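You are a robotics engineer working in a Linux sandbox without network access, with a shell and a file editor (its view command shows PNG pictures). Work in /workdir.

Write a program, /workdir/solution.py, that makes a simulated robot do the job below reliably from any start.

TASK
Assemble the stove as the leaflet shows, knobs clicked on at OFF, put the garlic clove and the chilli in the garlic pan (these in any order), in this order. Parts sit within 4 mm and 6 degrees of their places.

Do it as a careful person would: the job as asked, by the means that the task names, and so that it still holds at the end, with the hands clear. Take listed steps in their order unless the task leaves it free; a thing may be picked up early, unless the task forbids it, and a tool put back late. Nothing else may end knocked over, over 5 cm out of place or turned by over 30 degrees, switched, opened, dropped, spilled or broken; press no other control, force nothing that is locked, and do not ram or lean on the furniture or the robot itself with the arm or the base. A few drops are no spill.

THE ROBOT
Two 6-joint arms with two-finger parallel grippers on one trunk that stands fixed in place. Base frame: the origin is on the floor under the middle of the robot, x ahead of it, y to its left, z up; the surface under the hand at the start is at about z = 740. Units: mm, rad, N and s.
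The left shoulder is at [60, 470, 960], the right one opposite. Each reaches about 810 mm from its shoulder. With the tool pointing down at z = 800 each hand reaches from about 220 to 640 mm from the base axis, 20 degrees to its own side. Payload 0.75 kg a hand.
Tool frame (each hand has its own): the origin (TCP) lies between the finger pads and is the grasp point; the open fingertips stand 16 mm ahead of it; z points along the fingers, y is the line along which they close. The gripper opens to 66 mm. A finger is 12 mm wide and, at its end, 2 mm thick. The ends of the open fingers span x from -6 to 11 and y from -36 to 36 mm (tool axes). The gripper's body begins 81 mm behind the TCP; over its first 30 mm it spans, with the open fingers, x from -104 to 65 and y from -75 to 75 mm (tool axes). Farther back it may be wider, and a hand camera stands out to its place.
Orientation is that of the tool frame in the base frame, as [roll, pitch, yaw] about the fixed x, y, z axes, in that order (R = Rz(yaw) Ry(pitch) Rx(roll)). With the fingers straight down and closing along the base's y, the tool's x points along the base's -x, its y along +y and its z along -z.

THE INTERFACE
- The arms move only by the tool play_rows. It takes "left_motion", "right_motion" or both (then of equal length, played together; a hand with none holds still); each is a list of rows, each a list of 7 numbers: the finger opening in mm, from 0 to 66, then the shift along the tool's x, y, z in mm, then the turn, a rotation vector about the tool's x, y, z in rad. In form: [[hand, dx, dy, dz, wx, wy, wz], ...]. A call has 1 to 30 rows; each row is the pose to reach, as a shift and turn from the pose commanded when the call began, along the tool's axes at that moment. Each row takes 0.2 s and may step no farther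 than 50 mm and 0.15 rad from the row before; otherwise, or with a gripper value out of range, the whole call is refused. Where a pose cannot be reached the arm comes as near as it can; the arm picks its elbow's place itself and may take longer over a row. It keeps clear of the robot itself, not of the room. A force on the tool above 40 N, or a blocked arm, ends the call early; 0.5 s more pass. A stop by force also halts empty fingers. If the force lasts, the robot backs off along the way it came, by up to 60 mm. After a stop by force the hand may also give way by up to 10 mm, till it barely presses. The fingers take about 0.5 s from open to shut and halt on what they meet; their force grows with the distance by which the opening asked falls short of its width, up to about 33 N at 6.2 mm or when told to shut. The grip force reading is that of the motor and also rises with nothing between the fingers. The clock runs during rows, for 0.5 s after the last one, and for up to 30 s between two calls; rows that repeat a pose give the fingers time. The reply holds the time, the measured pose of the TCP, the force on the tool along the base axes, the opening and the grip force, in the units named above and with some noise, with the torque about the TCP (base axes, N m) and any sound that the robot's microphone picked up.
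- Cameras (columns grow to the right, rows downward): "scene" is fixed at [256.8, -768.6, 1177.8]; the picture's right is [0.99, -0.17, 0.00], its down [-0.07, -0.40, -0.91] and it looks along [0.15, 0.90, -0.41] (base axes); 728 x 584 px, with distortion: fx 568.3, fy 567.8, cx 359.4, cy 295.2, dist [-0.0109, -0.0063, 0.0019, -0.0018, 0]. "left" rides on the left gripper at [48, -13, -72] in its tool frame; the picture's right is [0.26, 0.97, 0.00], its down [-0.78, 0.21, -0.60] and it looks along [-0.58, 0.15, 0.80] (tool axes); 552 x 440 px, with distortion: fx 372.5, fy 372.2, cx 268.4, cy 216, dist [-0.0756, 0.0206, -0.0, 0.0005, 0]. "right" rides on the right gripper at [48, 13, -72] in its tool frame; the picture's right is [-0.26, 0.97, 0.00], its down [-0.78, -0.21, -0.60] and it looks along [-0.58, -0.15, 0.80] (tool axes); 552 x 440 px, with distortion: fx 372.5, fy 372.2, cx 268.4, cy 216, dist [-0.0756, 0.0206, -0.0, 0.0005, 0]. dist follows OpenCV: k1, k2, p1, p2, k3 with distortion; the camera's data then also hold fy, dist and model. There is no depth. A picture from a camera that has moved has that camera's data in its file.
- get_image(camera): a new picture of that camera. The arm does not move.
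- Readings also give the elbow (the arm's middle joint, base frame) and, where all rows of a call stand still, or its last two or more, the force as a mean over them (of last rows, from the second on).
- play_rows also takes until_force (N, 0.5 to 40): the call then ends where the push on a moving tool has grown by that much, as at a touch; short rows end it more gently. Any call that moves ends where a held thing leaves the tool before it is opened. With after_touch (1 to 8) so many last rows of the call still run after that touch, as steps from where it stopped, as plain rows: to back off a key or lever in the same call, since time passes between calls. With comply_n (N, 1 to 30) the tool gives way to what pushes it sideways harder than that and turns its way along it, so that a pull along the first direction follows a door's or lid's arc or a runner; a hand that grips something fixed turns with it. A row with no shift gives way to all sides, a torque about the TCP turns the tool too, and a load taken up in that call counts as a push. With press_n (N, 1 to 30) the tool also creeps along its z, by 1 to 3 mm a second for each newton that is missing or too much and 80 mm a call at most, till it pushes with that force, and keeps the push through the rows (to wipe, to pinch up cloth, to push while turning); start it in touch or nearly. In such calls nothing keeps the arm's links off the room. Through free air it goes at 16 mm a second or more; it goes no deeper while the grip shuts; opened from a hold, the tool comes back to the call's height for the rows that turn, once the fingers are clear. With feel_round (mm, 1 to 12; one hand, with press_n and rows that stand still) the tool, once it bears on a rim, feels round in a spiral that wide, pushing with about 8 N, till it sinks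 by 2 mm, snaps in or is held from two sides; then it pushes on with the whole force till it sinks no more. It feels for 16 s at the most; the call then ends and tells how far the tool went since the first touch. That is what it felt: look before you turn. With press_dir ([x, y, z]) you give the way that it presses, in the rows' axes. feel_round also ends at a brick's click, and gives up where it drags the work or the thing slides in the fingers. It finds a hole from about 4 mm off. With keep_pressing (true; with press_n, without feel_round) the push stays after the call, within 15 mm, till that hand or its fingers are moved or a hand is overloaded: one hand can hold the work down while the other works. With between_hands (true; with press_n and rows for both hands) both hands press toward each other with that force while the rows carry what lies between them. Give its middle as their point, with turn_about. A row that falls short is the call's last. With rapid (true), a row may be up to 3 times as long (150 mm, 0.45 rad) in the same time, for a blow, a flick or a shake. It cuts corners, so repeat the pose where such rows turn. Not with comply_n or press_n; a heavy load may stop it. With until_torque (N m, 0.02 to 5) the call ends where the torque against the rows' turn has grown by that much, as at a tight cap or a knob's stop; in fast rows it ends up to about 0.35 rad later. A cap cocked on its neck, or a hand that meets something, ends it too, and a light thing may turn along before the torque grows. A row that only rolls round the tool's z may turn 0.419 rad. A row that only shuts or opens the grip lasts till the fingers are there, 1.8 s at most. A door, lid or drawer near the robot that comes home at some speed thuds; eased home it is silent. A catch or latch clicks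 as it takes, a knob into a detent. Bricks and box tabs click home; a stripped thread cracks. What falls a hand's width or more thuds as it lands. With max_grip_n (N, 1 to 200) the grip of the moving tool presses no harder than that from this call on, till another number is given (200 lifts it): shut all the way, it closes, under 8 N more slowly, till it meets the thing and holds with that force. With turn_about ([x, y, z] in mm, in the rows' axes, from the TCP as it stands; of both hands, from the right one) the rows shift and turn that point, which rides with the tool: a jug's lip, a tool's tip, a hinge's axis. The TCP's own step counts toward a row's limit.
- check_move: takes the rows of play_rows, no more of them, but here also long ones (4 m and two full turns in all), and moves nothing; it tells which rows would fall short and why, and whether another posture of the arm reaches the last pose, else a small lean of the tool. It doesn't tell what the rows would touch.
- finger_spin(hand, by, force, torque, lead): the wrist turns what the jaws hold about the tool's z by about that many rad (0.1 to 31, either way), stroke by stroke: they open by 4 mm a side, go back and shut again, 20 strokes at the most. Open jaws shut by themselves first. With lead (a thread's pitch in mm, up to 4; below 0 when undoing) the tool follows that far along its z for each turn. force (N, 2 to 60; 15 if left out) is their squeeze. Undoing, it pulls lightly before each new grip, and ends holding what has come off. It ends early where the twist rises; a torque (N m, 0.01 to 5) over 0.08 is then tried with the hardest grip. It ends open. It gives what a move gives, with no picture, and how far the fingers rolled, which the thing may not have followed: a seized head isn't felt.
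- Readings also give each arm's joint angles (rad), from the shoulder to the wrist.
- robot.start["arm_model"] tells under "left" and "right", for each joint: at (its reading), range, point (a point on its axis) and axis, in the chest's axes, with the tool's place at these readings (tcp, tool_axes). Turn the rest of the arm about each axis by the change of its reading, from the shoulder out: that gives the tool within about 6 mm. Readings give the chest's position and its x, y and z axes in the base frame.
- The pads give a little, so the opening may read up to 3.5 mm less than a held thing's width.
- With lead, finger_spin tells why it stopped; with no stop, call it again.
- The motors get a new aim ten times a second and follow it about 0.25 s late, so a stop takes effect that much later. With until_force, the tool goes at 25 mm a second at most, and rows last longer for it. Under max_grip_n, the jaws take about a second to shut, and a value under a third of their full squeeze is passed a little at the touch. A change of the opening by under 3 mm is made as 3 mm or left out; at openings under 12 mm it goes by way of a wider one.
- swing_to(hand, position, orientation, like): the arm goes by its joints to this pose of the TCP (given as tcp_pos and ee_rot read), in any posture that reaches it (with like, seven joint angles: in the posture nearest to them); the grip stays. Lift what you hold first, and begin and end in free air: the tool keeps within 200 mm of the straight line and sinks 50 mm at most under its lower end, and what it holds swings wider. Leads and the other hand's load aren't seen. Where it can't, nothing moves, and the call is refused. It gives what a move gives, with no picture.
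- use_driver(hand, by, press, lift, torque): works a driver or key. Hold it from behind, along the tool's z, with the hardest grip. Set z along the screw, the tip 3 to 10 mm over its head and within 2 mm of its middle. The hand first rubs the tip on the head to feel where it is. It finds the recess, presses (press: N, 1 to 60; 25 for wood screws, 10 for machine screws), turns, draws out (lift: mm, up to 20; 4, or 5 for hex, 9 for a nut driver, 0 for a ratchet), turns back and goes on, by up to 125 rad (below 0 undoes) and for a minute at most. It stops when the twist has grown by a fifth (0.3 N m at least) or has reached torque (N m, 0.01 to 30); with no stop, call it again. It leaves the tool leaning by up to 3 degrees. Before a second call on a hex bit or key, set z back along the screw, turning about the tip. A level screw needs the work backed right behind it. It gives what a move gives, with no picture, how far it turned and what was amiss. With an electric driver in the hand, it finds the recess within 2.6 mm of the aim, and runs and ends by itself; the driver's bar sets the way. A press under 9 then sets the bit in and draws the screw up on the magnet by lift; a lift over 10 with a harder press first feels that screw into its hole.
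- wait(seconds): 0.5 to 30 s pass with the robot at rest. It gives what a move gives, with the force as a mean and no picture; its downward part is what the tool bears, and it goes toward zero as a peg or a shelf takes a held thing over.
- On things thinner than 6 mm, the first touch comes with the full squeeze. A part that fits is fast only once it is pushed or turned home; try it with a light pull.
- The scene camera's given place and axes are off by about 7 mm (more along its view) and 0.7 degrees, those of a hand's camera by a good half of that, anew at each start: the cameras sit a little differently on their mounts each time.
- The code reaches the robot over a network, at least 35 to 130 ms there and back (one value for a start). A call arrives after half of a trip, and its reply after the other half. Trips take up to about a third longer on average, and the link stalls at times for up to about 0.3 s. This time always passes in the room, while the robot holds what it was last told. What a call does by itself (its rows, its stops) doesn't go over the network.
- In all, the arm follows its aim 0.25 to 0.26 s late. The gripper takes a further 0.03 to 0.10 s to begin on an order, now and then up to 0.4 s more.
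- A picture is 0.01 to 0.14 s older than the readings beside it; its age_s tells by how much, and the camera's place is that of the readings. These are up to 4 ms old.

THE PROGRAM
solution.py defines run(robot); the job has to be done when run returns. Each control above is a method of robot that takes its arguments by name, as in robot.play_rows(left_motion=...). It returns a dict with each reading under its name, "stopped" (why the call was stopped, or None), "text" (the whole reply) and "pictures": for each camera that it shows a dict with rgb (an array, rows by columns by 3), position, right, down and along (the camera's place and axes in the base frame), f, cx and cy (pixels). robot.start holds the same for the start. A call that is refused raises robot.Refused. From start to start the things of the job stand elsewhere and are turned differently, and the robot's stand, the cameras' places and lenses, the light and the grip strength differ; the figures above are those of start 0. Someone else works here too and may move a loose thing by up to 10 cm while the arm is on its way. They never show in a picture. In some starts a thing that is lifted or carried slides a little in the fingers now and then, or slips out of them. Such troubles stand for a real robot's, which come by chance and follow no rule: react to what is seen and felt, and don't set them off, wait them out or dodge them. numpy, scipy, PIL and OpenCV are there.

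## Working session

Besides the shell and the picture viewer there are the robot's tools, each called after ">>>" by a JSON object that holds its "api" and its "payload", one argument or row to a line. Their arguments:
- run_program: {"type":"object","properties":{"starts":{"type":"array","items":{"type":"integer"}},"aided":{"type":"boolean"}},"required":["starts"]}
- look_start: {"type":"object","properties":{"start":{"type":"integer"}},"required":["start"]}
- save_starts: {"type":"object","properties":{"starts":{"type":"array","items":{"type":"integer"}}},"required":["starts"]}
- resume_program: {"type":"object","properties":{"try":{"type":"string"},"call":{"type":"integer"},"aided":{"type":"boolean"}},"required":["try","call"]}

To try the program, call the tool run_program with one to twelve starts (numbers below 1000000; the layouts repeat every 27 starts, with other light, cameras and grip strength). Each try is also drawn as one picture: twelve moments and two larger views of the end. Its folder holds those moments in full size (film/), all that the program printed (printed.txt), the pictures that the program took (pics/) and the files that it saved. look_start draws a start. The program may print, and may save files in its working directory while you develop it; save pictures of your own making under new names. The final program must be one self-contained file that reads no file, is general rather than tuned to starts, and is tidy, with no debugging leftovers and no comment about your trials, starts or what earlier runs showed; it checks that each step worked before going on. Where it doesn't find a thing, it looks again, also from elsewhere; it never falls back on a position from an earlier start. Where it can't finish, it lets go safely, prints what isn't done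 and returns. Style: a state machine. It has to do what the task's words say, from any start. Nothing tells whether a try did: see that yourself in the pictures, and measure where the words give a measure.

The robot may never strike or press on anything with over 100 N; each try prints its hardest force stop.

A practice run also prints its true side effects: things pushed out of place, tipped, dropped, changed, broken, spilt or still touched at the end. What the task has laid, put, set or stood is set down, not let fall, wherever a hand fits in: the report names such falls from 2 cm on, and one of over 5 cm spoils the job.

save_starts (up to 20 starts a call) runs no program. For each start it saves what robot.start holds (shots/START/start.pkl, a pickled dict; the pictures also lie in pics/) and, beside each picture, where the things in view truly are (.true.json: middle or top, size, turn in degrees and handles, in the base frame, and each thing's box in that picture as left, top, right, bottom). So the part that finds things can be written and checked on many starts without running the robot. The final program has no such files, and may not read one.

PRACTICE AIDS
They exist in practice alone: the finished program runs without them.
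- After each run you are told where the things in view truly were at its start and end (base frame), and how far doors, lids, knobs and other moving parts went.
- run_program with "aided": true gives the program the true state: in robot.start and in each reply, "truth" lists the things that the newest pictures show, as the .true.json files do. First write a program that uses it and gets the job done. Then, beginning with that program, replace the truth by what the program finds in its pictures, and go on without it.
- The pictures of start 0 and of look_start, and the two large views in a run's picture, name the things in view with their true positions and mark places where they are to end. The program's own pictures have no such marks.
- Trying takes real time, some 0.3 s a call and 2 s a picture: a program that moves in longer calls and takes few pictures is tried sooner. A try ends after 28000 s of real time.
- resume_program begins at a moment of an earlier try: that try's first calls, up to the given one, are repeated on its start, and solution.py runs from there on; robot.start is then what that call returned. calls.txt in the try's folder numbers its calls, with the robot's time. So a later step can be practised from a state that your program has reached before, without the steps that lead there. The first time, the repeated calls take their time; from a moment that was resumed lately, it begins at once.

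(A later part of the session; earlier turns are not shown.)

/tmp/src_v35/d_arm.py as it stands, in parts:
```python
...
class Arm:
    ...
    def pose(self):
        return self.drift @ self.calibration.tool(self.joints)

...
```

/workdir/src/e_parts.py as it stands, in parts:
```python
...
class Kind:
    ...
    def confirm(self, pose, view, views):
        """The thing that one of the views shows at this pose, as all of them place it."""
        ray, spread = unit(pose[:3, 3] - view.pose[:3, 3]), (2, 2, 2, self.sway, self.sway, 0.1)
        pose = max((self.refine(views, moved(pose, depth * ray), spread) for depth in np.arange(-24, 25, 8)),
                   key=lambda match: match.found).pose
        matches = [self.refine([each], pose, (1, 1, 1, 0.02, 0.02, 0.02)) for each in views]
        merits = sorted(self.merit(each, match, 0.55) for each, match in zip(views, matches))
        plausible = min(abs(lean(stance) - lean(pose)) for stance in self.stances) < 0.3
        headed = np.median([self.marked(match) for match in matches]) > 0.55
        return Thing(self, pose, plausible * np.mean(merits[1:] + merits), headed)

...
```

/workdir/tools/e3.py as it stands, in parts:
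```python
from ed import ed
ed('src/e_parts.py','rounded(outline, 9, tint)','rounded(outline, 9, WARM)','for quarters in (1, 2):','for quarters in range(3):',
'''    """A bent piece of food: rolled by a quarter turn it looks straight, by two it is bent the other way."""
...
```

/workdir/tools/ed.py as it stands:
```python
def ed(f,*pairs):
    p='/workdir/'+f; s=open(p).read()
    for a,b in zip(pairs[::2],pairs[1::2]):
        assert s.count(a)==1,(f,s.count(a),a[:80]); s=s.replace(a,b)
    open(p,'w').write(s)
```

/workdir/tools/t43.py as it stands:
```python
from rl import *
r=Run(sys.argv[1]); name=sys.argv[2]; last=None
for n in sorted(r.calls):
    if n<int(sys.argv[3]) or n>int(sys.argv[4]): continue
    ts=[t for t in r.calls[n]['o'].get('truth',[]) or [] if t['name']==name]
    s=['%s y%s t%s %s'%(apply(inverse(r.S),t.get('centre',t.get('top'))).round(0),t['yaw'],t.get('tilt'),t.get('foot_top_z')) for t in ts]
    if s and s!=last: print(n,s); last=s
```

```bash
cd /workdir/tools; export OMP_NUM_THREADS=1; cat > e4.py <<'E'
from ed import ed
ed('src/e_parts.py','''                   key=lambda match: match.found).pose
''','''                   key=lambda match: match.found - 0.005 * abs(match.pose[2, 3] - pose[2, 3])).pose
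''')
E
python e4.py; cd ..; awk 'length>120' src/*.py; cat build.sh; ls dev; cat dev/dropper.py; cat dev/part.py
```

```text
#!/bin/bash
cd /workdir; cat src/*.py > solution.py
if [ -n "$1" ]; then cat dev/log.py >> solution.py; for f in "$@"; do cat dev/$f.py >> solution.py; done; fi
python3 -c "
import os,tempfile; src=open('solution.py').read(); os.chdir(tempfile.mkdtemp()); exec(compile(src,'solution.py','exec'))" && wc -l solution.py
body.py
bowls.py
calib.py
dropper.py
lenient.py
log.py
offset.py
part.py
resume.py
stats.py
survey.py
trace.py
upto.py
weak.py
def _missing(self):
    kinds = [step.kind for step in leaflet()]
    known = [thing.kind for thing in self.scene.things if thing.headed]
    return [kind for kind in dict.fromkeys(kinds) if known.count(kind) < kinds.count(kind)]
Job.missing = _missing
def tweak(job): job.steps = [job.steps[k] for k in STEPS]
RNG = np.random.default_rng(int(time.time() * 1000)); DROPS = {}
_travel = Job.travel
def travel(self, arm, goal):
    step = self.step
    if self.held is None or DROPS.get(step, 0) >= MOST_DROPS or step.thing.kind.waist or RNG.random() < 0.45: return _travel(self, arm, goal)
    DROPS[step] = DROPS.get(step, 0) + 1
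    arm.synchronise(); arm.drift = np.eye(4); poses = route(arm, self.scene, goal, self.load(), 22); arm.follow(poses[:RNG.integers(1, len(poses))]); up = arm.pose; a = 0
    for _ in range(30 * TILTED):
        a = RNG.choice([-1, 1]) * RNG.uniform(0.4, 1.1); pose = moved(up, (0, 0, 15)) @ (turn(y=a) if RNG.random() < 0.5 else turn(x=a))
        if arm.reaches(pose) and self.scene.room([pose], HAND_BODY) > 10: arm.move(pose); break
    arm.grip(OPEN); note("#%d DROP" % ROBOT.n, step.name, "by %.0f" % np.degrees(a), P(self.load().pose))
    raise Stopped
Job.travel = travel
_seek = Job.seek
def seek(self):
    r = _seek(self)
    if r is State.FINISH: note("LOST"); self.step.done = True; self.steps.remove(self.step); return State.PLAN
    return r
Job.seek = seek
_plan2 = Job.plan
def plan2(self):
    r = _plan2(self)
    if r is State.FINISH: note("SKIP"); self.steps.remove(self.step); return State.PLAN
    return r
Job.plan = plan2
MOST_STOPS = 60
STEPS, MOST_DROPS, TILTED = range(14), 1, False
MOST_TRIES = 6
def _missing(self):
    kinds = [step.kind for step in leaflet()]
    known = [thing.kind for thing in self.scene.things if thing.headed]
    return [kind for kind in dict.fromkeys(kinds) if known.count(kind) < kinds.count(kind)]
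Job.missing = _missing
def tweak(job): job.steps = [job.steps[k] for k in STEPS]
STEPS = [0, 1]
```

```bash
cd /workdir; ./build.sh trace; rm -rf /tmp/src_v36; cp -r src /tmp/src_v36
```

```text
2111 solution.py
```

>>> {"api": "run_program", "payload": {
  "starts": [199,185,186,187,188,180,166,198,169,179,184,189],
  "aided": true
}}

```text
start 199: the program ran to its end; ended at 1329 s after 670 calls; force stops 0; side effects: none; picture: runs/036_start199/film.png
truly, at the start (base frame, mm): table stove body middle [408.0, 325.0, 780.0], turned -91.0 degrees; drip bowl middle [580.0, -25.0, 757.0], turned -90.0 degrees; large burner head middle [283.0, 20.0, 766.0], turned -90.0 degrees; large burner cap middle [385.0, -142.0, 749.0], turned -90.0 degrees; pan support middle [552.0, 701.0, 761.0], turned -91.0 degrees; drip bowl middle [408.0, -25.0, 757.0], turned -90.0 degrees; small burner head middle [620.0, -145.0, 766.0], turned -90.0 degrees; small burner cap middle [283.0, -60.0, 749.0], turned -90.0 degrees; pan support middle [344.0, 705.0, 761.0], turned -91.0 degrees; stirring spoon middle [531.0, -208.0, 757.0], turned -90.0 degrees; garlic pan middle [665.0, 241.0, 770.0], turned -89.0 degrees; stove knob middle [283.0, -135.0, 756.0], turned -65.0 degrees; stove knob middle [283.0, -200.0, 756.0], turned -130.0 degrees; garlic clove middle [456.0, -145.0, 753.0], turned -20.0 degrees; pan top [664.0, 305.0, 744.0], turned -89.0 degrees; chilli middle [541.0, -144.0, 752.0], turned 5.0 degrees
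truly, at the end (base frame, mm): table stove body middle [408.0, 325.0, 780.0], turned -91.0 degrees; drip bowl middle [442.0, 197.0, 805.0], turned -47.0 degrees; large burner head middle [444.0, 455.0, 807.0], turned -30.0 degrees; large burner cap middle [444.0, 455.0, 827.0], turned -75.0 degrees; pan support middle [442.0, 194.0, 827.0], turned 179.0 degrees; drip bowl middle [445.0, 453.0, 805.0], turned -35.0 degrees; small burner head middle [441.0, 194.0, 807.0], turned -31.0 degrees; small burner cap middle [441.0, 194.0, 827.0], turned -60.0 degrees; pan support middle [444.0, 455.0, 827.0], turned 179.0 degrees; stirring spoon middle [408.0, 325.0, 816.0], turned -90.0 degrees; garlic pan middle [403.0, 142.0, 874.0], turned -125.0 degrees; stove knob middle [305.0, 456.0, 823.0], turned -91.0 degrees; stove knob middle [302.0, 196.0, 823.0], turned -91.0 degrees; garlic clove middle [424.0, 205.0, 857.0], turned 63.0 degrees; pan top [440.0, 194.0, 848.0], turned -125.0 degrees; chilli middle [466.0, 181.0, 855.0], turned -120.0 degrees
All done.

start 185: the program ran to its end; ended at 634 s after 222 calls; force stops 0; side effects: none; picture: runs/036_start185/film.png
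truly, at the start (base frame, mm): table stove body middle [437.0, 345.0, 780.0], turned -86.0 degrees; drip bowl middle [631.0, -35.0, 757.0], turned -92.0 degrees; large burner head middle [335.0, 20.0, 766.0], turned -92.0 degrees; large burner cap middle [432.0, -145.0, 749.0], turned -92.0 degrees; pan support middle [609.0, 730.0, 761.0], turned -90.0 degrees; drip bowl middle [459.0, -29.0, 757.0], turned -92.0 degrees; small burner head middle [667.0, -156.0, 766.0], turned -92.0 degrees; small burner cap middle [333.0, -60.0, 749.0], turned -92.0 degrees; pan support middle [401.0, 730.0, 761.0], turned -90.0 degrees; stirring spoon middle [575.0, -216.0, 757.0], turned -92.0 degrees; garlic pan middle [707.0, 249.0, 770.0], turned 89.0 degrees; stove knob middle [330.0, -135.0, 756.0], turned -67.0 degrees; stove knob middle [328.0, -200.0, 756.0], turned -132.0 degrees; garlic clove middle [502.0, -151.0, 753.0], turned -22.0 degrees; pan top [706.0, 185.0, 744.0], turned 89.0 degrees; chilli middle [588.0, -152.0, 752.0], turned 3.0 degrees
truly, at the end (base frame, mm): table stove body middle [437.0, 345.0, 780.0], turned -86.0 degrees; drip bowl middle [462.0, 475.0, 805.0], turned -17.0 degrees; large burner head middle [335.0, 20.0, 766.0], turned -92.0 degrees; large burner cap middle [432.0, -145.0, 749.0], turned -92.0 degrees; pan support middle [609.0, 730.0, 761.0], turned -90.0 degrees; drip bowl middle [459.0, -36.0, 757.0], turned -84.0 degrees; small burner head middle [667.0, -156.0, 766.0], turned -92.0 degrees; small burner cap middle [333.0, -60.0, 749.0], turned -92.0 degrees; pan support middle [401.0, 730.0, 761.0], turned -90.0 degrees; stirring spoon middle [575.0, -216.0, 757.0], turned -92.0 degrees; garlic pan middle [707.0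, 249.0, 770.0], turned 89.0 degrees; stove knob middle [330.0, -135.0, 756.0], turned -67.0 degrees; stove knob middle [328.0, -200.0, 756.0], turned -132.0 degrees; garlic clove middle [502.0, -151.0, 753.0], turned -22.0 degrees; pan top [706.0, 185.0, 744.0], turned 89.0 degrees; chilli middle [588.0, -152.0, 752.0], turned 3.0 degrees
Not done: drip bowl in the small well; large burner head on its jet; small burner head on its jet; large burner cap on its head; small burner cap on its head; pan support over the large burner; pan support over the small burner; knob on the large burner's spindle; knob on the small burner's spindle; spoon in its rest; pan on the small burner; garlic clove in the pan; chilli in the pan

start 186: the program ran to its end; ended at 1414 s after 696 calls; force stops 0; side effects: none; picture: runs/036_start186/film.png
truly, at the start (base frame, mm): table stove body middle [362.0, 301.0, 780.0], turned -91.0 degrees; drip bowl middle [580.0, -75.0, 757.0], turned -90.0 degrees; large burner head middle [283.0, -30.0, 766.0], turned -90.0 degrees; large burner cap middle [385.0, -192.0, 749.0], turned -90.0 degrees; pan support middle [551.0, 679.0, 761.0], turned -90.0 degrees; drip bowl middle [408.0, -75.0, 757.0], turned -90.0 degrees; small burner head middle [620.0, -195.0, 766.0], turned -90.0 degrees; small burner cap middle [283.0, -110.0, 749.0], turned -90.0 degrees; pan support middle [343.0, 679.0, 761.0], turned -90.0 degrees; stirring spoon middle [531.0, -258.0, 757.0], turned -90.0 degrees; garlic pan middle [659.0, 229.0, 770.0], turned -91.0 degrees; stove knob middle [283.0, -185.0, 756.0], turned -65.0 degrees; stove knob middle [283.0, -250.0, 756.0], turned -130.0 degrees; garlic clove middle [456.0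, -195.0, 753.0], turned -20.0 degrees; pan top [661.0, 293.0, 744.0], turned -91.0 degrees; chilli middle [541.0, -194.0, 752.0], turned 5.0 degrees
truly, at the end (base frame, mm): table stove body middle [362.0, 301.0, 780.0], turned -91.0 degrees; drip bowl middle [395.0, 172.0, 805.0], turned -60.0 degrees; large burner cap middle [401.0, 431.0, 827.0], turned 150.0 degrees; pan support middle [394.0, 170.0, 827.0], turned 179.0 degrees; drip bowl middle [400.0, 428.0, 805.0], turned -15.0 degrees; pan support middle [400.0, 430.0, 827.0], turned -91.0 degrees; stirring spoon middle [361.0, 301.0, 816.0], turned -91.0 degrees; garlic pan middle [354.0, 118.0, 874.0], turned -126.0 degrees; stove knob middle [261.0, 433.0, 823.0], turned -91.0 degrees; stove knob middle [255.0, 173.0, 823.0], turned -91.0 degrees; garlic clove middle [375.0, 194.0, 856.0], turned 39.0 degrees; pan top [391.0, 170.0, 848.0], turned -126.0 degrees; chilli middle [408.0, 154.0, 856.0], turned 45.0 degrees; dishcloth middle [364.0, -503.0, 753.0], its own corners [[505.0, -470.0, 741.0], [444.0, -615.0, 741.0], [248.0, -498.0, 741.0], [300.0, -342.0, 741.0]], 41% lying open; grate tray middle [447.0, 679.0, 746.0], turned -90.0 degrees; burner parts tray middle [455.0, -140.0, 746.0], turned -90.0 degrees
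All done.

start 187: the program ran to its end; ended at 1462 s after 760 calls; force stops 0; side effects: none; picture: runs/036_start187/film.png
truly, at the start (base frame, mm): table stove body middle [417.0, 206.0, 780.0], turned -91.0 degrees; drip bowl middle [631.0, -172.0, 757.0], turned -91.0 degrees; large burner head middle [334.0, -123.0, 766.0], turned -91.0 degrees; large burner cap middle [434.0, -286.0, 749.0], turned -91.0 degrees; pan support middle [609.0, 580.0, 761.0], turned -90.0 degrees; drip bowl middle [459.0, -169.0, 757.0], turned -91.0 degrees; small burner head middle [669.0, -292.0, 766.0], turned -91.0 degrees; small burner cap middle [333.0, -203.0, 749.0], turned -91.0 degrees; pan support middle [401.0, 580.0, 761.0], turned -90.0 degrees; stirring spoon middle [579.0, -354.0, 757.0], turned -91.0 degrees; garlic pan middle [711.0, 165.0, 770.0], turned -87.0 degrees; stove knob middle [332.0, -278.0, 756.0], turned -66.0 degrees; stove knob middle [332.0, -343.0, 756.0], turned -131.0 degrees; garlic clove middle [505.0, -290.0, 753.0], turned -21.0 degrees; pan top [708.0, 229.0, 744.0], turned -87.0 degrees; chilli middle [590.0, -290.0, 752.0], turned 4.0 degrees
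truly, at the end (base frame, mm): table stove body middle [417.0, 206.0, 780.0], turned -91.0 degrees; drip bowl middle [453.0, 78.0, 805.0], turned -61.0 degrees; large burner cap middle [454.0, 335.0, 827.0], turned -16.0 degrees; pan support middle [450.0, 76.0, 827.0], turned 179.0 degrees; small burner head middle [451.0, 76.0, 807.0], turned -31.0 degrees; small burner cap middle [450.0, 75.0, 827.0], turned -60.0 degrees; pan support middle [454.0, 336.0, 827.0], turned -91.0 degrees; stirring spoon middle [418.0, 206.0, 816.0], turned -90.0 degrees; garlic pan middle [415.0, 22.0, 874.0], turned -126.0 degrees; garlic clove middle [451.0, 97.0, 857.0], turned 1.0 degrees; pan top [453.0, 73.0, 848.0], turned -126.0 degrees; chilli middle [440.0, 66.0, 855.0], turned -44.0 degrees; dishcloth middle [414.0, -603.0, 753.0], its own corners [[555.0, -570.0, 741.0], [494.0, -715.0, 741.0], [298.0, -598.0, 741.0], [350.0, -442.0, 741.0]], 41% lying open; grate tray middle [505.0, 580.0, 746.0], turned -90.0 degrees; burner parts tray middle [505.0, -235.0, 746.0], turned -91.0 degrees
All done.

start 188: the program ran to its end; ended at 1331 s after 692 calls; force stops 0; side effects: none; picture: runs/036_start188/film.png
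truly, at the start (base frame, mm): table stove body middle [431.0, 299.0, 780.0], turned -89.0 degrees; drip bowl middle [632.0, -88.0, 757.0], turned -93.0 degrees; large burner head middle [338.0, -28.0, 766.0], turned -93.0 degrees; large burner cap middle [432.0, -195.0, 749.0], turned -93.0 degrees; pan support middle [609.0, 680.0, 761.0], turned -92.0 degrees; drip bowl middle [460.0, -79.0, 757.0], turned -93.0 degrees; small burner head middle [666.0, -210.0, 766.0], turned -93.0 degrees; small burner cap middle [334.0, -108.0, 749.0], turned -93.0 degrees; stirring spoon middle [574.0, -268.0, 757.0], turned -93.0 degrees; garlic pan middle [710.0, 228.0, 770.0], turned -93.0 degrees; stove knob middle [330.0, -183.0, 756.0], turned -68.0 degrees; stove knob middle [327.0, -248.0, 756.0], turned -133.0 degrees; garlic clove middle [502.0, -201.0, 753.0], turned -23.0 degrees; pan top [713.0, 292.0, 744.0], turned -93.0 degrees; chilli middle [587.0, -204.0, 752.0], turned 2.0 degrees; burner parts tray middle [504.0, -147.0, 746.0], turned -93.0 degrees
truly, at the end (base frame, mm): table stove body middle [431.0, 299.0, 780.0], turned -89.0 degrees; drip bowl middle [469.0, 172.0, 805.0], turned -78.0 degrees; large burner head middle [465.0, 430.0, 807.0], turned -33.0 degrees; large burner cap middle [465.0, 431.0, 827.0], turned 177.0 degrees; pan support middle [469.0, 169.0, 827.0], turned -179.0 degrees; drip bowl middle [464.0, 427.0, 805.0], turned -47.0 degrees; small burner head middle [468.0, 170.0, 807.0], turned -30.0 degrees; small burner cap middle [469.0, 170.0, 827.0], turned -61.0 degrees; pan support middle [466.0, 429.0, 827.0], turned -89.0 degrees; stirring spoon middle [433.0, 299.0, 816.0], turned -89.0 degrees; garlic pan middle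 [433.0, 116.0, 874.0], turned -123.0 degrees; stove knob middle [326.0, 428.0, 823.0], turned -89.0 degrees; stove knob middle [329.0, 168.0, 823.0], turned -89.0 degrees; garlic clove middle [455.0, 180.0, 857.0], turned 68.0 degrees; pan top [468.0, 169.0, 848.0], turned -123.0 degrees; chilli middle [486.0, 160.0, 856.0], turned 62.0 degrees
All done.

start 180: the program ran to its end; ended at 1212 s after 600 calls; force stops 0; side effects: none; picture: runs/036_start180/film.png
truly, at the start (base frame, mm): table stove body middle [373.0, 140.0, 780.0], turned -84.0 degrees; drip bowl middle [580.0, -225.0, 757.0], turned -90.0 degrees; large burner head middle [283.0, -180.0, 766.0], turned -90.0 degrees; large burner cap middle [385.0, -342.0, 749.0], turned -90.0 degrees; pan support middle [561.0, 532.0, 761.0], turned -93.0 degrees; drip bowl middle [408.0, -225.0, 757.0], turned -90.0 degrees; small burner head middle [620.0, -345.0, 766.0], turned -90.0 degrees; small burner cap middle [283.0, -260.0, 749.0], turned -90.0 degrees; pan support middle [353.0, 543.0, 761.0], turned -93.0 degrees; stirring spoon middle [531.0, -408.0, 757.0], turned -90.0 degrees; garlic pan middle [663.0, 57.0, 770.0], turned -92.0 degrees; stove knob middle [283.0, -335.0, 756.0], turned -65.0 degrees; stove knob middle [283.0, -400.0, 756.0], turned -130.0 degrees; garlic clove middle [456.0, -345.0, 753.0], turned -20.0 degrees; pan top [665.0, 121.0, 744.0], turned -92.0 degrees; chilli middle [541.0, -344.0, 752.0], turned 5.0 degrees
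truly, at the end (base frame, mm): table stove body middle [373.0, 140.0, 780.0], turned -84.0 degrees; drip bowl middle [421.0, 17.0, 805.0], turned 14.0 degrees; large burner head middle [394.0, 273.0, 807.0], turned -51.0 degrees; large burner cap middle [394.0, 273.0, 827.0], turned -15.0 degrees; pan support middle [393.0, 273.0, 827.0], turned -84.0 degrees; drip bowl middle [395.0, 272.0, 805.0], turned -61.0 degrees; small burner head middle [421.0, 15.0, 807.0], turned -50.0 degrees; pan support middle [422.0, 14.0, 827.0], turned -174.0 degrees; stirring spoon middle [374.0, 141.0, 816.0], turned -84.0 degrees; garlic pan middle [393.0, -43.0, 874.0], turned -119.0 degrees; stove knob middle [283.0, 0.0, 823.0], turned -84.0 degrees; stove knob middle [256.0, 258.0, 823.0], turned -84.0 degrees; garlic clove middle [423.0, 1.0, 856.0], turned 2.0 degrees; pan top [424.0, 14.0, 848.0], turned -119.0 degrees; chilli middle [432.0, 33.0, 856.0], turned -23.0 degrees; grate tray middle [457.0, 538.0, 746.0], turned -93.0 degrees
All done.

start 166: the program ran to its end; ended at 2235 s after 852 calls; force stops 0; side effects: none; picture: runs/036_start166/film.png
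truly, at the start (base frame, mm): table stove body middle [463.0, 279.0, 780.0], turned -91.0 degrees; drip bowl middle [630.0, -75.0, 757.0], turned -90.0 degrees; large burner head middle [333.0, -30.0, 766.0], turned -90.0 degrees; large burner cap middle [435.0, -192.0, 749.0], turned -90.0 degrees; pan support middle [601.0, 665.0, 761.0], turned -94.0 degrees; drip bowl middle [458.0, -75.0, 757.0], turned -90.0 degrees; small burner head middle [670.0, -195.0, 766.0], turned -90.0 degrees; small burner cap middle [333.0, -110.0, 749.0], turned -90.0 degrees; pan support middle [394.0, 679.0, 761.0], turned -94.0 degrees; stirring spoon middle [581.0, -258.0, 757.0], turned -90.0 degrees; garlic pan middle [710.0, 226.0, 770.0], turned -90.0 degrees; stove knob middle [333.0, -185.0, 756.0], turned -65.0 degrees; stove knob middle [333.0, -250.0, 756.0], turned -130.0 degrees; garlic clove middle [506.0, -195.0, 753.0], turned -20.0 degrees; pan top [710.0, 290.0, 744.0], turned -90.0 degrees; chilli middle [591.0, -193.0, 752.0], turned 5.0 degrees
truly, at the end (base frame, mm): table stove body middle [464.0, 279.0, 780.0], turned -91.0 degrees; drip bowl middle [498.0, 151.0, 805.0], turned -74.0 degrees; large burner head middle [501.0, 408.0, 807.0], turned -44.0 degrees; large burner cap middle [500.0, 408.0, 827.0], turned 176.0 degrees; pan support middle [498.0, 149.0, 827.0], turned 180.0 degrees; drip bowl middle [500.0, 406.0, 805.0], turned -45.0 degrees; small burner head middle [497.0, 149.0, 807.0], turned -44.0 degrees; small burner cap middle [498.0, 149.0, 827.0], turned -60.0 degrees; pan support middle [500.0, 408.0, 827.0], turned -91.0 degrees; stirring spoon middle [465.0, 279.0, 816.0], turned -90.0 degrees; garlic pan middle [461.0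, 94.0, 874.0], turned -123.0 degrees; stove knob middle [361.0, 410.0, 823.0], turned -91.0 degrees; garlic clove middle [480.0, 175.0, 856.0], turned 34.0 degrees; pan top [496.0, 148.0, 848.0], turned -123.0 degrees; chilli middle [484.0, 136.0, 856.0], turned -42.0 degrees; dishcloth middle [414.0, -503.0, 753.0], its own corners [[555.0, -469.0, 741.0], [495.0, -614.0, 741.0], [299.0, -498.0, 741.0], [350.0, -342.0, 741.0]], 41% lying open
All done.

start 198: the program ran to its end; ended at 1426 s after 696 calls; force stops 0; side effects: none; picture: runs/036_start198/film.png
truly, at the start (base frame, mm): table stove body middle [443.0, 282.0, 780.0], turned -86.0 degrees; drip bowl middle [627.0, -75.0, 757.0], turned -89.0 degrees; large burner head middle [330.0, -33.0, 766.0], turned -89.0 degrees; large burner cap middle [434.0, -194.0, 749.0], turned -89.0 degrees; pan support middle [604.0, 684.0, 761.0], turned -88.0 degrees; drip bowl middle [455.0, -77.0, 757.0], turned -89.0 degrees; small burner head middle [669.0, -195.0, 766.0], turned -89.0 degrees; small burner cap middle [331.0, -113.0, 749.0], turned -89.0 degrees; pan support middle [396.0, 675.0, 761.0], turned -88.0 degrees; stirring spoon middle [580.0, -259.0, 757.0], turned -89.0 degrees; garlic pan middle [710.0, 226.0, 770.0], turned -90.0 degrees; stove knob middle [332.0, -188.0, 756.0], turned -64.0 degrees; stove knob middle [332.0, -253.0, 756.0], turned -129.0 degrees; garlic clove middle [504.0, -196.0, 753.0], turned -19.0 degrees; pan top [710.0, 290.0, 744.0], turned -90.0 degrees; chilli middle [589.0, -194.0, 752.0], turned 6.0 degrees
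truly, at the end (base frame, mm): table stove body middle [443.0, 282.0, 780.0], turned -86.0 degrees; drip bowl middle [489.0, 157.0, 805.0], turned -74.0 degrees; pan support middle [489.0, 154.0, 827.0], turned -175.0 degrees; small burner head middle [489.0, 155.0, 807.0], turned -34.0 degrees; stirring spoon middle [443.0, 281.0, 816.0], turned -85.0 degrees; garlic pan middle [456.0, 100.0, 874.0], turned -122.0 degrees; stove knob middle [330.0, 404.0, 823.0], turned -86.0 degrees; stove knob middle [349.0, 144.0, 823.0], turned -86.0 degrees; garlic clove middle [483.0, 176.0, 857.0], turned 25.0 degrees; pan top [490.0, 154.0, 848.0], turned -122.0 degrees; chilli middle [488.0, 139.0, 855.0], turned -12.0 degrees; dishcloth middle [414.0, -503.0, 753.0], its own corners [[555.0, -469.0, 741.0], [495.0, -614.0, 741.0], [299.0, -498.0, 741.0], [350.0, -342.0, 741.0]], 41% lying open; grate tray middle [500.0, 680.0, 746.0], turned -88.0 degrees; burner parts tray middle [503.0, -142.0, 746.0], turned -89.0 degrees; basket middle [720.0, -505.0, 760.0], turned -90.0 degrees
All done.

start 169: the program ran to its end; ended at 1470 s after 768 calls; force stops 0; side effects: none; picture: runs/036_start169/film.png
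truly, at the start (base frame, mm): table stove body middle [411.0, 294.0, 780.0], turned -95.0 degrees; drip bowl middle [631.0, -91.0, 757.0], turned -94.0 degrees; large burner head middle [338.0, -25.0, 766.0], turned -94.0 degrees; large burner cap middle [428.0, -194.0, 749.0], turned -94.0 degrees; pan support middle [609.0, 678.0, 761.0], turned -91.0 degrees; drip bowl middle [459.0, -79.0, 757.0], turned -94.0 degrees; small burner head middle [662.0, -214.0, 766.0], turned -94.0 degrees; small burner cap middle [332.0, -105.0, 749.0], turned -94.0 degrees; pan support middle [401.0, 681.0, 761.0], turned -91.0 degrees; stirring spoon middle [568.0, -270.0, 757.0], turned -94.0 degrees; garlic pan middle [714.0, 210.0, 770.0], turned -89.0 degrees; stove knob middle [327.0, -180.0, 756.0], turned -69.0 degrees; stove knob middle [322.0, -244.0, 756.0], turned -134.0 degrees; garlic clove middle [498.0, -202.0, 753.0], turned -24.0 degrees; pan top [713.0, 274.0, 744.0], turned -89.0 degrees; chilli middle [583.0, -207.0, 752.0], turned 1.0 degrees
truly, at the end (base frame, mm): table stove body middle [411.0, 294.0, 780.0], turned -95.0 degrees; drip bowl middle [457.0, 419.0, 805.0], turned -17.0 degrees; large burner head middle [457.0, 421.0, 807.0], turned -49.0 degrees; large burner cap middle [459.0, 421.0, 830.0], turned -2.0 degrees; pan support middle [436.0, 162.0, 827.0], turned -95.0 degrees; drip bowl middle [435.0, 164.0, 805.0], turned -123.0 degrees; small burner head middle [435.0, 161.0, 807.0], turned -18.0 degrees; small burner cap middle [435.0, 161.0, 827.0], turned -60.0 degrees; pan support middle [456.0, 421.0, 827.0], turned -95.0 degrees; stirring spoon middle [410.0, 294.0, 816.0], turned -94.0 degrees; garlic pan middle [394.0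, 112.0, 874.0], turned -130.0 degrees; stove knob middle [318.0, 433.0, 823.0], turned -95.0 degrees; stove knob middle [297.0, 173.0, 823.0], turned -95.0 degrees; garlic clove middle [433.0, 180.0, 856.0], turned 11.0 degrees; pan top [436.0, 161.0, 848.0], turned -130.0 degrees; chilli middle [455.0, 154.0, 855.0], turned 73.0 degrees
All done.

start 179: the program ran to its end; ended at 1286 s after 650 calls; force stops 0; side effects: none; picture: runs/036_start179/film.png
truly, at the start (base frame, mm): table stove body middle [442.0, 302.0, 780.0], turned -89.0 degrees; drip bowl middle [633.0, -95.0, 757.0], turned -93.0 degrees; large burner head middle [339.0, -35.0, 766.0], turned -93.0 degrees; large burner cap middle [432.0, -202.0, 749.0], turned -93.0 degrees; pan support middle [607.0, 684.0, 761.0], turned -92.0 degrees; drip bowl middle [461.0, -86.0, 757.0], turned -93.0 degrees; small burner head middle [667.0, -217.0, 766.0], turned -93.0 degrees; small burner cap middle [334.0, -115.0, 749.0], turned -93.0 degrees; pan support middle [399.0, 693.0, 761.0], turned -92.0 degrees; stirring spoon middle [574.0, -275.0, 757.0], turned -93.0 degrees; garlic pan middle [705.0, 242.0, 770.0], turned -91.0 degrees; stove knob middle [331.0, -190.0, 756.0], turned -68.0 degrees; stove knob middle [327.0, -255.0, 756.0], turned -133.0 degrees; garlic clove middle [502.0, -208.0, 753.0], turned -23.0 degrees; pan top [706.0, 306.0, 744.0], turned -91.0 degrees; chilli middle [588.0, -211.0, 752.0], turned 2.0 degrees
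truly, at the end (base frame, mm): table stove body middle [442.0, 302.0, 780.0], turned -89.0 degrees; drip bowl middle [482.0, 175.0, 805.0], turned -66.0 degrees; large burner head middle [475.0, 433.0, 807.0], turned -33.0 degrees; large burner cap middle [475.0, 433.0, 827.0], turned 177.0 degrees; pan support middle [478.0, 173.0, 827.0], turned -179.0 degrees; drip bowl middle [476.0, 431.0, 805.0], turned -47.0 degrees; small burner head middle [480.0, 173.0, 807.0], turned -31.0 degrees; small burner cap middle [481.0, 172.0, 827.0], turned -62.0 degrees; pan support middle [475.0, 433.0, 827.0], turned -89.0 degrees; stirring spoon middle [442.0, 303.0, 816.0], turned -89.0 degrees; garlic pan middle [444.0, 119.0, 874.0], turned -124.0 degrees; stove knob middle [336.0, 430.0, 823.0], turned -89.0 degrees; stove knob middle [341.0, 170.0, 823.0], turned -89.0 degrees; garlic clove middle [470.0, 192.0, 857.0], turned 34.0 degrees; pan top [480.0, 172.0, 848.0], turned -124.0 degrees; chilli middle [496.0, 167.0, 856.0], turned 64.0 degrees
All done.

start 184: the program ran to its end; ended at 1276 s after 667 calls; force stops 0; side effects: none; picture: runs/036_start184/film.png
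truly, at the start (base frame, mm): table stove body middle [411.0, 298.0, 780.0], turned -87.0 degrees; drip bowl middle [630.0, -75.0, 757.0], turned -90.0 degrees; large burner head middle [333.0, -30.0, 766.0], turned -90.0 degrees; large burner cap middle [435.0, -192.0, 749.0], turned -90.0 degrees; pan support middle [609.0, 680.0, 761.0], turned -90.0 degrees; drip bowl middle [458.0, -75.0, 757.0], turned -90.0 degrees; small burner head middle [670.0, -195.0, 766.0], turned -90.0 degrees; small burner cap middle [333.0, -110.0, 749.0], turned -90.0 degrees; pan support middle [401.0, 680.0, 761.0], turned -90.0 degrees; stirring spoon middle [581.0, -258.0, 757.0], turned -90.0 degrees; garlic pan middle [710.0, 226.0, 770.0], turned -90.0 degrees; stove knob middle [333.0, -185.0, 756.0], turned -65.0 degrees; stove knob middle [333.0, -250.0, 756.0], turned -130.0 degrees; garlic clove middle [506.0, -195.0, 753.0], turned -20.0 degrees; pan top [710.0, 290.0, 744.0], turned -90.0 degrees; chilli middle [591.0, -194.0, 752.0], turned 5.0 degrees
truly, at the end (base frame, mm): table stove body middle [411.0, 298.0, 780.0], turned -87.0 degrees; drip bowl middle [454.0, 172.0, 805.0], turned -77.0 degrees; large burner head middle [438.0, 430.0, 807.0], turned -35.0 degrees; large burner cap middle [439.0, 430.0, 827.0], turned -162.0 degrees; pan support middle [452.0, 171.0, 827.0], turned -177.0 degrees; drip bowl middle [439.0, 427.0, 805.0], turned -49.0 degrees; small burner head middle [454.0, 170.0, 807.0], turned -27.0 degrees; small burner cap middle [454.0, 169.0, 827.0], turned -60.0 degrees; pan support middle [438.0, 430.0, 827.0], turned -87.0 degrees; stirring spoon middle [411.0, 297.0, 816.0], turned -86.0 degrees; garlic pan middle [418.0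, 116.0, 874.0], turned -123.0 degrees; stove knob middle [299.0, 422.0, 823.0], turned -87.0 degrees; stove knob middle [315.0, 162.0, 823.0], turned -86.0 degrees; garlic clove middle [448.0, 190.0, 857.0], turned 20.0 degrees; pan top [454.0, 170.0, 848.0], turned -123.0 degrees; chilli middle [444.0, 151.0, 856.0], turned -26.0 degrees
All done.

start 189: the program ran to its end; ended at 1317 s after 686 calls; force stops 0; side effects: none; picture: runs/036_start189/film.png
truly, at the start (base frame, mm): table stove body middle [429.0, 287.0, 780.0], turned -89.0 degrees; drip bowl middle [627.0, -80.0, 757.0], turned -91.0 degrees; large burner head middle [330.0, -31.0, 766.0], turned -91.0 degrees; large burner cap middle [430.0, -194.0, 749.0], turned -91.0 degrees; pan support middle [605.0, 669.0, 761.0], turned -93.0 degrees; drip bowl middle [455.0, -78.0, 757.0], turned -91.0 degrees; small burner head middle [665.0, -200.0, 766.0], turned -91.0 degrees; small burner cap middle [329.0, -111.0, 749.0], turned -91.0 degrees; pan support middle [397.0, 679.0, 761.0], turned -93.0 degrees; stirring spoon middle [575.0, -262.0, 757.0], turned -91.0 degrees; garlic pan middle [717.0, 193.0, 770.0], turned -91.0 degrees; stove knob middle [328.0, -186.0, 756.0], turned -66.0 degrees; stove knob middle [327.0, -251.0, 756.0], turned -131.0 degrees; garlic clove middle [501.0, -198.0, 753.0], turned -21.0 degrees; pan top [717.0, 257.0, 744.0], turned -91.0 degrees; chilli middle [586.0, -198.0, 752.0], turned 4.0 degrees
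truly, at the end (base frame, mm): table stove body middle [429.0, 287.0, 780.0], turned -89.0 degrees; drip bowl middle [469.0, 158.0, 805.0], turned -76.0 degrees; large burner head middle [463.0, 417.0, 807.0], turned -31.0 degrees; large burner cap middle [463.0, 417.0, 827.0], turned 179.0 degrees; pan support middle [467.0, 156.0, 827.0], turned -179.0 degrees; drip bowl middle [463.0, 417.0, 805.0], turned -50.0 degrees; small burner head middle [467.0, 157.0, 807.0], turned -29.0 degrees; small burner cap middle [467.0, 156.0, 827.0], turned -60.0 degrees; pan support middle [462.0, 417.0, 827.0], turned -89.0 degrees; stirring spoon middle [430.0, 285.0, 816.0], turned -89.0 degrees; garlic pan middle [432.0, 102.0, 874.0], turned -122.0 degrees; stove knob middle [323.0, 415.0, 823.0], turned -89.0 degrees; stove knob middle [327.0, 155.0, 823.0], turned -89.0 degrees; garlic clove middle [459.0, 166.0, 857.0], turned 75.0 degrees; pan top [466.0, 157.0, 848.0], turned -122.0 degrees; chilli middle [487.0, 158.0, 856.0], turned 93.0 degrees
All done.
```

```bash
cd /workdir; grep -h JUDGE runs/036_start*/out.txt | cut -c1-150; sed -n '4,$p' runs/036_start185/out.txt | cut -c1-210
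```

```text
JUDGE OK worst 2.9 stove [1. 0.] t=2234
JUDGE OK worst 3.5 stove [0. 0.] t=1470
JUDGE OK worst 3.6 stove [0. 0.] t=1286
JUDGE OK worst 2.7 stove [ 0. -0.] t=1212
JUDGE OK worst 2.7 stove [0. 0.] t=1276
JUDGE BAD drip bowl [ -1. 258.   0.] yaw 0 tilt 0; large burner head [-159. -447.  -41.] yaw 0 tilt 0; small burner head [ 159. -386.  -41.] yaw 0 til
JUDGE OK worst 3.7 stove [0. 0.] t=1414
JUDGE BAD drip bowl [3. 3. 0.] yaw 0 tilt 0; pan [ 3. -2.  0.] yaw 0 tilt None worst 4.2 stove [0. 0.] t=1462
JUDGE OK worst 2.6 stove [0. 0.] t=1331
JUDGE OK worst 2.8 stove [0. 0.] t=1317
JUDGE OK worst 3.1 stove [ 0. -0.] t=1426
JUDGE OK worst 2.9 stove [0. 0.] t=1329
#67 PLAN -> State.REVIEW drip bowl in the large well
#68 REVIEW PLAN None
#67 t=218 PLAN drip bowl in the large well try 1 right cost 7.6 tilt 44 from (163.2 -392.9 741.9|0.1 -0.2 0) to (-32.0 -197.0 815.0|0.0 0.0 45) 
   #70 track d[0. 0. 0.] 0.92 (162.7 -393.3 744.7|-0.2 0.1 -0) was (0.5 0.4 -2.8|0.1 -0.2 0) T(167 -393 757|0 -96)
   #75 grasp CARRY w 9.3 33.0 (1.5 -2.6 -1.5|0.2 0.2 -0)
   #78 load d[ 0.3  0.  -0.6] 0.73  slid (-3.8 -4.5 -14.2|9.8 -1.8 -2) at (-27.9 -192.1 857.1|8.4 6.2 44) T(-24 -192 870|11 -52) w 8.4
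     #80 bring 36: (2.3 0.9 34.8|-0.1 -0.0 -0) [0.8, 1.3, -3.8]
     #81 bring 18: (2.2 0.7 19.5|-0.2 0.1 -0) [-0.2, 0.7, 0.8]
     #86 bring 7: (0.6 2.2 9.5|-0.2 -0.5 0) [2.3, 4.6, 1.7]
     #91 bring 4: (-1.3 0.7 4.3|0.4 0.1 0) [-1.2, -1.7, 4.0]
     #92 bring 0: (-0.1 2.5 2.7|-0.1 -0.5 0) [0.0, -0.1, 4.4]
#94 t=270 PLAN drip bowl in the large well try 2 left cost 2.6 tilt 44 from (-32.1 -194.5 815.0|0.0 0.0 45) to (35.0 130.0 792.2|0.0 0.0 75) 
   #98 track d[0. 0. 0.] 0.88 (-31.9 -196.1 816.2|-0.1 0.2 45) was (-0.2 1.6 -1.2|0.0 0.0 0) T(-31 -197 828|0 -53)
   #103 grasp CARRY w 9.6 32.7 (-0.6 -0.3 -0.7|-0.2 0.1 -0)
   #106 load d[0. 0. 0.] 0.92  slid (4.3 0.2 -13.8|-8.4 -6.5 1) at (37.3 122.6 863.8|4.5 -9.8 76) T(37 120 876|11 -20) w 8.1
     #107 bring 66: (1.2 -3.4 65.6|-0.2 0.2 -0) [0.7, 1.3, 0.5]
     #108 bring 48: (0.6 -2.4 49.0|-0.2 -0.2 0) [1.3, 0.5, 0.6]
     #109 bring 33: (0.6 -2.4 33.8|-0.0 -0.2 0) [0.5, -0.1, 0.5]
   #110 load d[0. 0. 0.] 0.91  slid (4.4 0.1 -14.1|-8.6 -6.7 1) at (34.8 132.1 812.7|2.6 -10.5 75) T(34 129 825|11 -21) w 8.1
     #113 bring 30: (1.0 -2.4 29.8|0.0 -0.0 0) [1.1, 1.3, -0.9]
     #114 bring 16: (1.6 -1.7 19.8|-0.4 0.1 0) [0.0, 0.7, 3.0]
     #115 bring 14: (1.5 -1.8 15.5|-0.2 0.3 0) [-0.4, -1.9, 4.1]
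   #123 track d[-0.  -0.  -0.1] 0.90 (35.4 127.9 792.6|0.3 1.0 75) was (1.0 0.3 -0.4|0.0 0.0 -0) T(34 128 805|0 -21)
   CHECK done 0.65
#123 PLAN -> State.REVIEW drip bowl in the small well
#124 REVIEW PLAN None
#123 PLAN -> State.SEEK drip bowl in the small well
  #127 EXAMINE g0 0.94 mid(-7 -381 757) lean 0 -> g0 0.95 mid(-7 -381 757) lean 0 T(-5 -382 757|0 -88)
#124 SEEK PLAN (-7.4 -380.9 743.3|-0.2 -0.1 -0)
#132 PLAN -> State.SEEK drip bowl in the small well
  #135 EXAMINE g0 0.98 mid(-7 -381 757) lean 0 -> g0 0.96 mid(-7 -381 757) lean 0 T(-5 -382 757|0 -88)
#133 SEEK PLAN (-7.3 -380.9 743.4|0.0 -0.1 0)
#140 PLAN -> State.SEEK drip bowl in the small well
  #143 EXAMINE g0 0.94 mid(-8 -381 757) lean 0 -> g0 0.95 mid(-7 -381 757) lean 0 T(-5 -382 757|0 -88)
#141 SEEK PLAN (-7.4 -380.7 743.1|-0.2 -0.2 -0)
#148 PLAN -> State.SEEK drip bowl in the small well
  #151 EXAMINE g0 0.93 mid(-7 -381 756) lean 0 -> g0 0.96 mid(-8 -381 757) lean 0 T(-5 -382 757|0 -88)
#149 SEEK PLAN (-7.5 -380.9 743.3|-0.3 -0.1 -0)
#156 PLAN -> State.SEEK drip bowl in the small well
  #159 EXAMINE g0 0.95 mid(-8 -381 756) lean 0 -> g0 0.95 mid(-7 -381 757) lean 0 T(-5 -382 757|0 -88)
#157 SEEK PLAN (-7.3 -380.8 743.4|0.1 -0.1 0)
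#164 PLAN -> State.SEEK drip bowl in the small well
  #167 EXAMINE g0 0.94 mid(-7 -381 756) lean 0 -> g0 0.94 mid(-7 -381 757) lean 0 T(-5 -382 757|0 -88)
#165 SEEK PLAN (-7.4 -380.7 743.1|-0.3 -0.1 -0)
#172 PLAN -> State.SEEK drip bowl in the small well
  #175 EXAMINE g0 0.96 mid(-7 -381 757) lean 0 -> g0 0.95 mid(-7 -381 757) lean 0 T(-5 -382 757|0 -88)
#173 SEEK PLAN (-7.4 -380.9 743.4|-0.1 -0.1 -0)
#180 PLAN -> State.SEEK drip bowl in the small well
  #183 EXAMINE g0 0.94 mid(-8 -381 757) lean 0 -> g0 0.95 mid(-7 -381 757) lean 0 T(-5 -382 757|0 -88)
#181 SEEK PLAN (-7.4 -380.9 743.4|-0.0 -0.1 -0)
#188 PLAN -> State.SEEK drip bowl in the small well
  #191 EXAMINE g0 0.91 mid(-7 -381 757) lean 0 -> g0 0.95 mid(-7 -381 757) lean 0 T(-5 -382 757|0 -88)
#189 SEEK PLAN (-7.4 -380.8 743.4|-0.1 -0.1 -0)
#196 PLAN -> State.SEEK drip bowl in the small well
  #199 EXAMINE g0 0.92 mid(-8 -381 756) lean 0 -> g0 0.95 mid(-7 -381 757) lean 0 T(-5 -382 757|0 -88)
#197 SEEK PLAN (-7.4 -380.7 743.3|-0.1 -0.1 -0)
#204 PLAN -> State.SEEK drip bowl in the small well
  #207 EXAMINE g0 0.95 mid(-7 -381 756) lean 0 -> g0 0.95 mid(-7 -381 757) lean 0 T(-5 -382 757|0 -88)
#205 SEEK PLAN (-7.3 -380.9 743.3|0.1 -0.0 0)
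#212 PLAN -> State.SEEK drip bowl in the small well
  #215 EXAMINE g0 0.98 mid(-7 -381 757) lean 0 -> g0 0.95 mid(-7 -381 757) lean 0 T(-5 -382 757|0 -88)
#213 SEEK PLAN (-7.3 -380.8 743.2|-0.3 -0.2 -0)
#220 PLAN -> State.FINISH drip bowl in the small well
JUDGE BAD drip bowl [ -1. 258.   0.] yaw 0 tilt 0; large burner head [-159. -447.  -41.] yaw 0 tilt 0; small burner head [ 159. -386.  -41.] yaw 0 tilt 0; large burner cap [ -74. -618.  -78.] yaw 0 tilt 0; smal
cpu 234
```

```bash
cd /workdir; awk '/PLAN large burner cap/{f=1} /PLAN small burner cap/{f=0} f' runs/036_start169/out.txt | cut -c1-200; grep -n "REVIEW" -B3 runs/036_start169/out.txt | grep "83[0-9]|\|82[0-9]|" | cut -c1-200 | tail -20; cd tools; python t43.py 36_169 "large burner cap" 0 800 | tail -20
```

```text
#256 t=535 PLAN large burner cap on its head try 1 right cost 2.8 tilt 17 from (59.5 -484.1 743.5|0.1 -0.1 0) to (-102.0 -195.0 810.0|0.0 0.0 -105) 
   #259 track d[0. 0. 0.] NONE 0.00 (59.5 -484.1 743.5|0.1 -0.1 0) T(90 -441 749|0 -87)
  #262 EXAMINE g2 1.00? mid(86 -444 757) lean 170 -> g0 0.89 mid(89 -442 749) lean 0 T(90 -441 749|0 -87)
#260 SEEK PLAN (88.8 -442.0 743.9|-0.2 -0.1 -0)
#268 t=574 PLAN large burner cap on its head try 2 right cost 2.5 tilt 17 from (88.8 -442.0 743.9|-0.2 -0.1 -0) to (-102.0 -195.0 810.0|0.0 0.0 30) 
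   #270 track d[0. 0. 0.] 0.98 (88.8 -442.0 744.6|-0.2 0.1 -0) was (-0.0 -0.0 -0.7|-0.2 -0.1 -0) T(90 -441 749|0 -87)
   #275 grasp CARRY w 57.8 6.7 (0.1 0.3 -0.3|-0.1 0.1 0)
   #278 load d[ 0.1  0.  -0.3] 0.93  slid (-0.7 0.7 -0.8|-0.7 -1.0 0) at (-103.6 -193.4 833.0|0.1 -0.7 30) T(-103 -194 839|0 -57) w 57.8
     #283 bring 7: (0.1 -0.6 7.0|0.1 0.3 -0) [-0.7, -5.1, -3.2]
     #285 bring 4: (0.3 -0.6 4.0|-0.0 0.0 0) [-1.3, -4.0, -0.6]
     #286 bring 0: (0.8 0.0 1.4|-0.0 -0.1 0) [0.3, -0.4, 0.3]
     #287 bring -3: (1.4 1.7 1.1|-0.3 -0.6 -0) [0.9, 1.2, 0.4]
#289 t=615 PLAN large burner cap on its head try 3 left cost 0.6 tilt 0 from (-100.6 -193.3 810.0|0.0 0.0 30) to (35.0 130.0 821.8|0.0 0.0 90) 
   #292 track d[-0.2 -0.  -0.1] 0.90 (-99.8 -192.3 809.9|-0.0 -0.4 30) was (-0.8 -1.0 0.1|0.0 0.0 0) T(-99 -192 815|0 -58)
   #296 grasp CARRY w 57.8 6.2 (-0.0 -0.7 0.5|-0.1 0.0 1)
   #299 load d[0. 0. 0.] 0.98  slid (-0.8 -0.7 0.3|0.2 0.3 1) at (31.5 130.1 851.5|0.3 0.5 90) T(32 130 857|0 2) w 57.8
     #301 bring 14: (0.0 0.7 14.2|-0.1 0.2 0) [0.6, -0.7, -3.4]
   #302 load d[0. 0. 0.] 0.97  slid (-0.7 -0.7 0.4|0.4 0.2 1) at (35.1 131.1 836.3|0.1 0.4 90) T(35 132 842|0 3) w 57.8
     #307 bring 11: (-0.5 -0.4 10.5|-0.1 0.0 -0) [3.3, -0.5, -0.6]
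     #308 bring 5: (1.6 -0.1 4.7|-0.3 -0.0 -0) [-2.4, 0.5, 1.6]
     #309 bring 0: (2.2 -0.0 2.3|-0.6 -0.3 0) [-0.2, -0.4, 6.0]
   #313 track d[-0.1 -0.  -0.1] 0.87 (37.3 130.2 821.8|2.0 -0.8 90) was (-0.1 -0.3 0.0|0.0 0.0 0) T(37 130 830|6 3)
   CHECK done 0.57
#313 PLAN -> State.REVIEW small burner cap on its head
   #315 track d[-0.2  0.2 -0.2] 0.96 (35.2 -129.8 784.4|0.8 -0.3 75) was (0.4 -0.0 0.2|0.0 0.0 0) T(36 -129 807|0 -14)
#314 REVIEW PLAN (35.2 -129.8 784.4|0.8 -0.3 75)
115-   #313 track d[-0.1 -0.  -0.1] 0.87 (37.3 130.2 821.8|2.0 -0.8 90) was (-0.1 -0.3 0.0|0.0 0.0 0) T(37 130 830|6 3)
131-   #343 track d[-0.2 -0.1 -0. ] 0.81 (34.6 -130.0 821.6|1.0 -0.7 31) was (-0.7 -1.5 0.2|0.0 0.0 -0) T(36 -130 827|0 -55)
135-   #347 track d[-0.1 -0.  -0.1] 0.88 (37.2 130.4 821.8|2.0 -1.1 90) was (0.1 -0.2 -0.0|0.0 0.0 0) T(37 130 830|6 3)
148-   #370 track d[0. 0. 0.] 0.78 (34.5 130.8 808.9|-0.0 -0.2 -0) was (-0.1 0.2 1.1|0.0 0.0 0) T(34 130 827|0 -90)
153-   #376 track d[-0.1  0.  -0.1] 0.79 (34.7 -129.9 821.7|0.5 -0.9 31) was (-0.1 -0.1 0.1|0.0 0.0 0) T(36 -130 827|0 -55)
165-   #401 track d[0. 0. 0.] 0.85 (36.0 -129.8 809.1|-0.0 -0.1 0) was (-0.0 -0.5 0.9|0.0 0.0 -0) T(36 -129 827|0 -90)
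190-   #450 track d[-0.1  0.  -0. ] 0.98 (-103.7 130.3 810.5|-0.0 -0.1 -0) was (0.1 -0.6 0.5|0.0 0.0 0) T(-105 130 823|0 -90)
215-   #500 track d[-0.3  0.  -0.1] 1.00 (-103.6 -129.9 809.9|-0.2 -0.0 -0) was (-0.1 -0.1 1.1|0.0 0.0 0) T(-103 -130 823|0 -90)
255-   #579 track d[0. 0. 0.] 0.85 (36.0 -129.7 809.3|-0.1 -0.1 0) was (0.0 -0.1 0.7|0.0 0.0 -0) T(36 -129 827|0 -90)
282 ['[ -99. -194.  821.] y-63.0 t1 [815.0, 827.0]']
283 ['[-100. -194.  823.] y-62.0 t1 [817.0, 829.0]']
284 ['[ -99. -192.  821.] y-62.0 t1 [815.0, 827.0]']
285 ['[ -99. -194.  820.] y-62.0 t1 [814.0, 826.0]']
286 ['[-100. -193.  818.] y-63.0 t1 [812.0, 823.0]']
287 ['[ -99. -192.  817.] y-63.0 t0 [811.0, 823.0]']
288 ['[ -99. -192.  815.] y-63.0 t0 [810.0, 821.0]']
296 ['[ -99. -192.  816.] y-63.0 t0 [810.0, 821.0]']
297 ['[ -99. -190.  836.] y-63.0 t0 [830.0, 841.0]']
298 ['[ 32. 130. 857.] y-3.0 t0 [851.0, 863.0]']
300 ['[ 35. 132. 842.] y-3.0 t0 [836.0, 848.0]']
301 ['[ 35. 132. 842.] y-2.0 t0 [836.0, 847.0]']
303 ['[ 35. 130. 839.] y-3.0 t1 [833.0, 845.0]']
304 ['[ 36. 130. 839.] y-3.0 t1 [833.0, 845.0]']
305 ['[ 34. 129. 839.] y-3.0 t1 [834.0, 845.0]']
306 ['[ 36. 130. 839.] y-3.0 t1 [833.0, 845.0]']
307 ['[ 35. 130. 838.] y-3.0 t1 [832.0, 844.0]']
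308 ['[ 37. 130. 832.] y-3.0 t1 [826.0, 838.0]']
309 ['[ 37. 130. 830.] y-2.0 t6 [821.0, 839.0]']
397 ['[ 37. 131. 830.] y-2.0 t6 [821.0, 839.0]']
```

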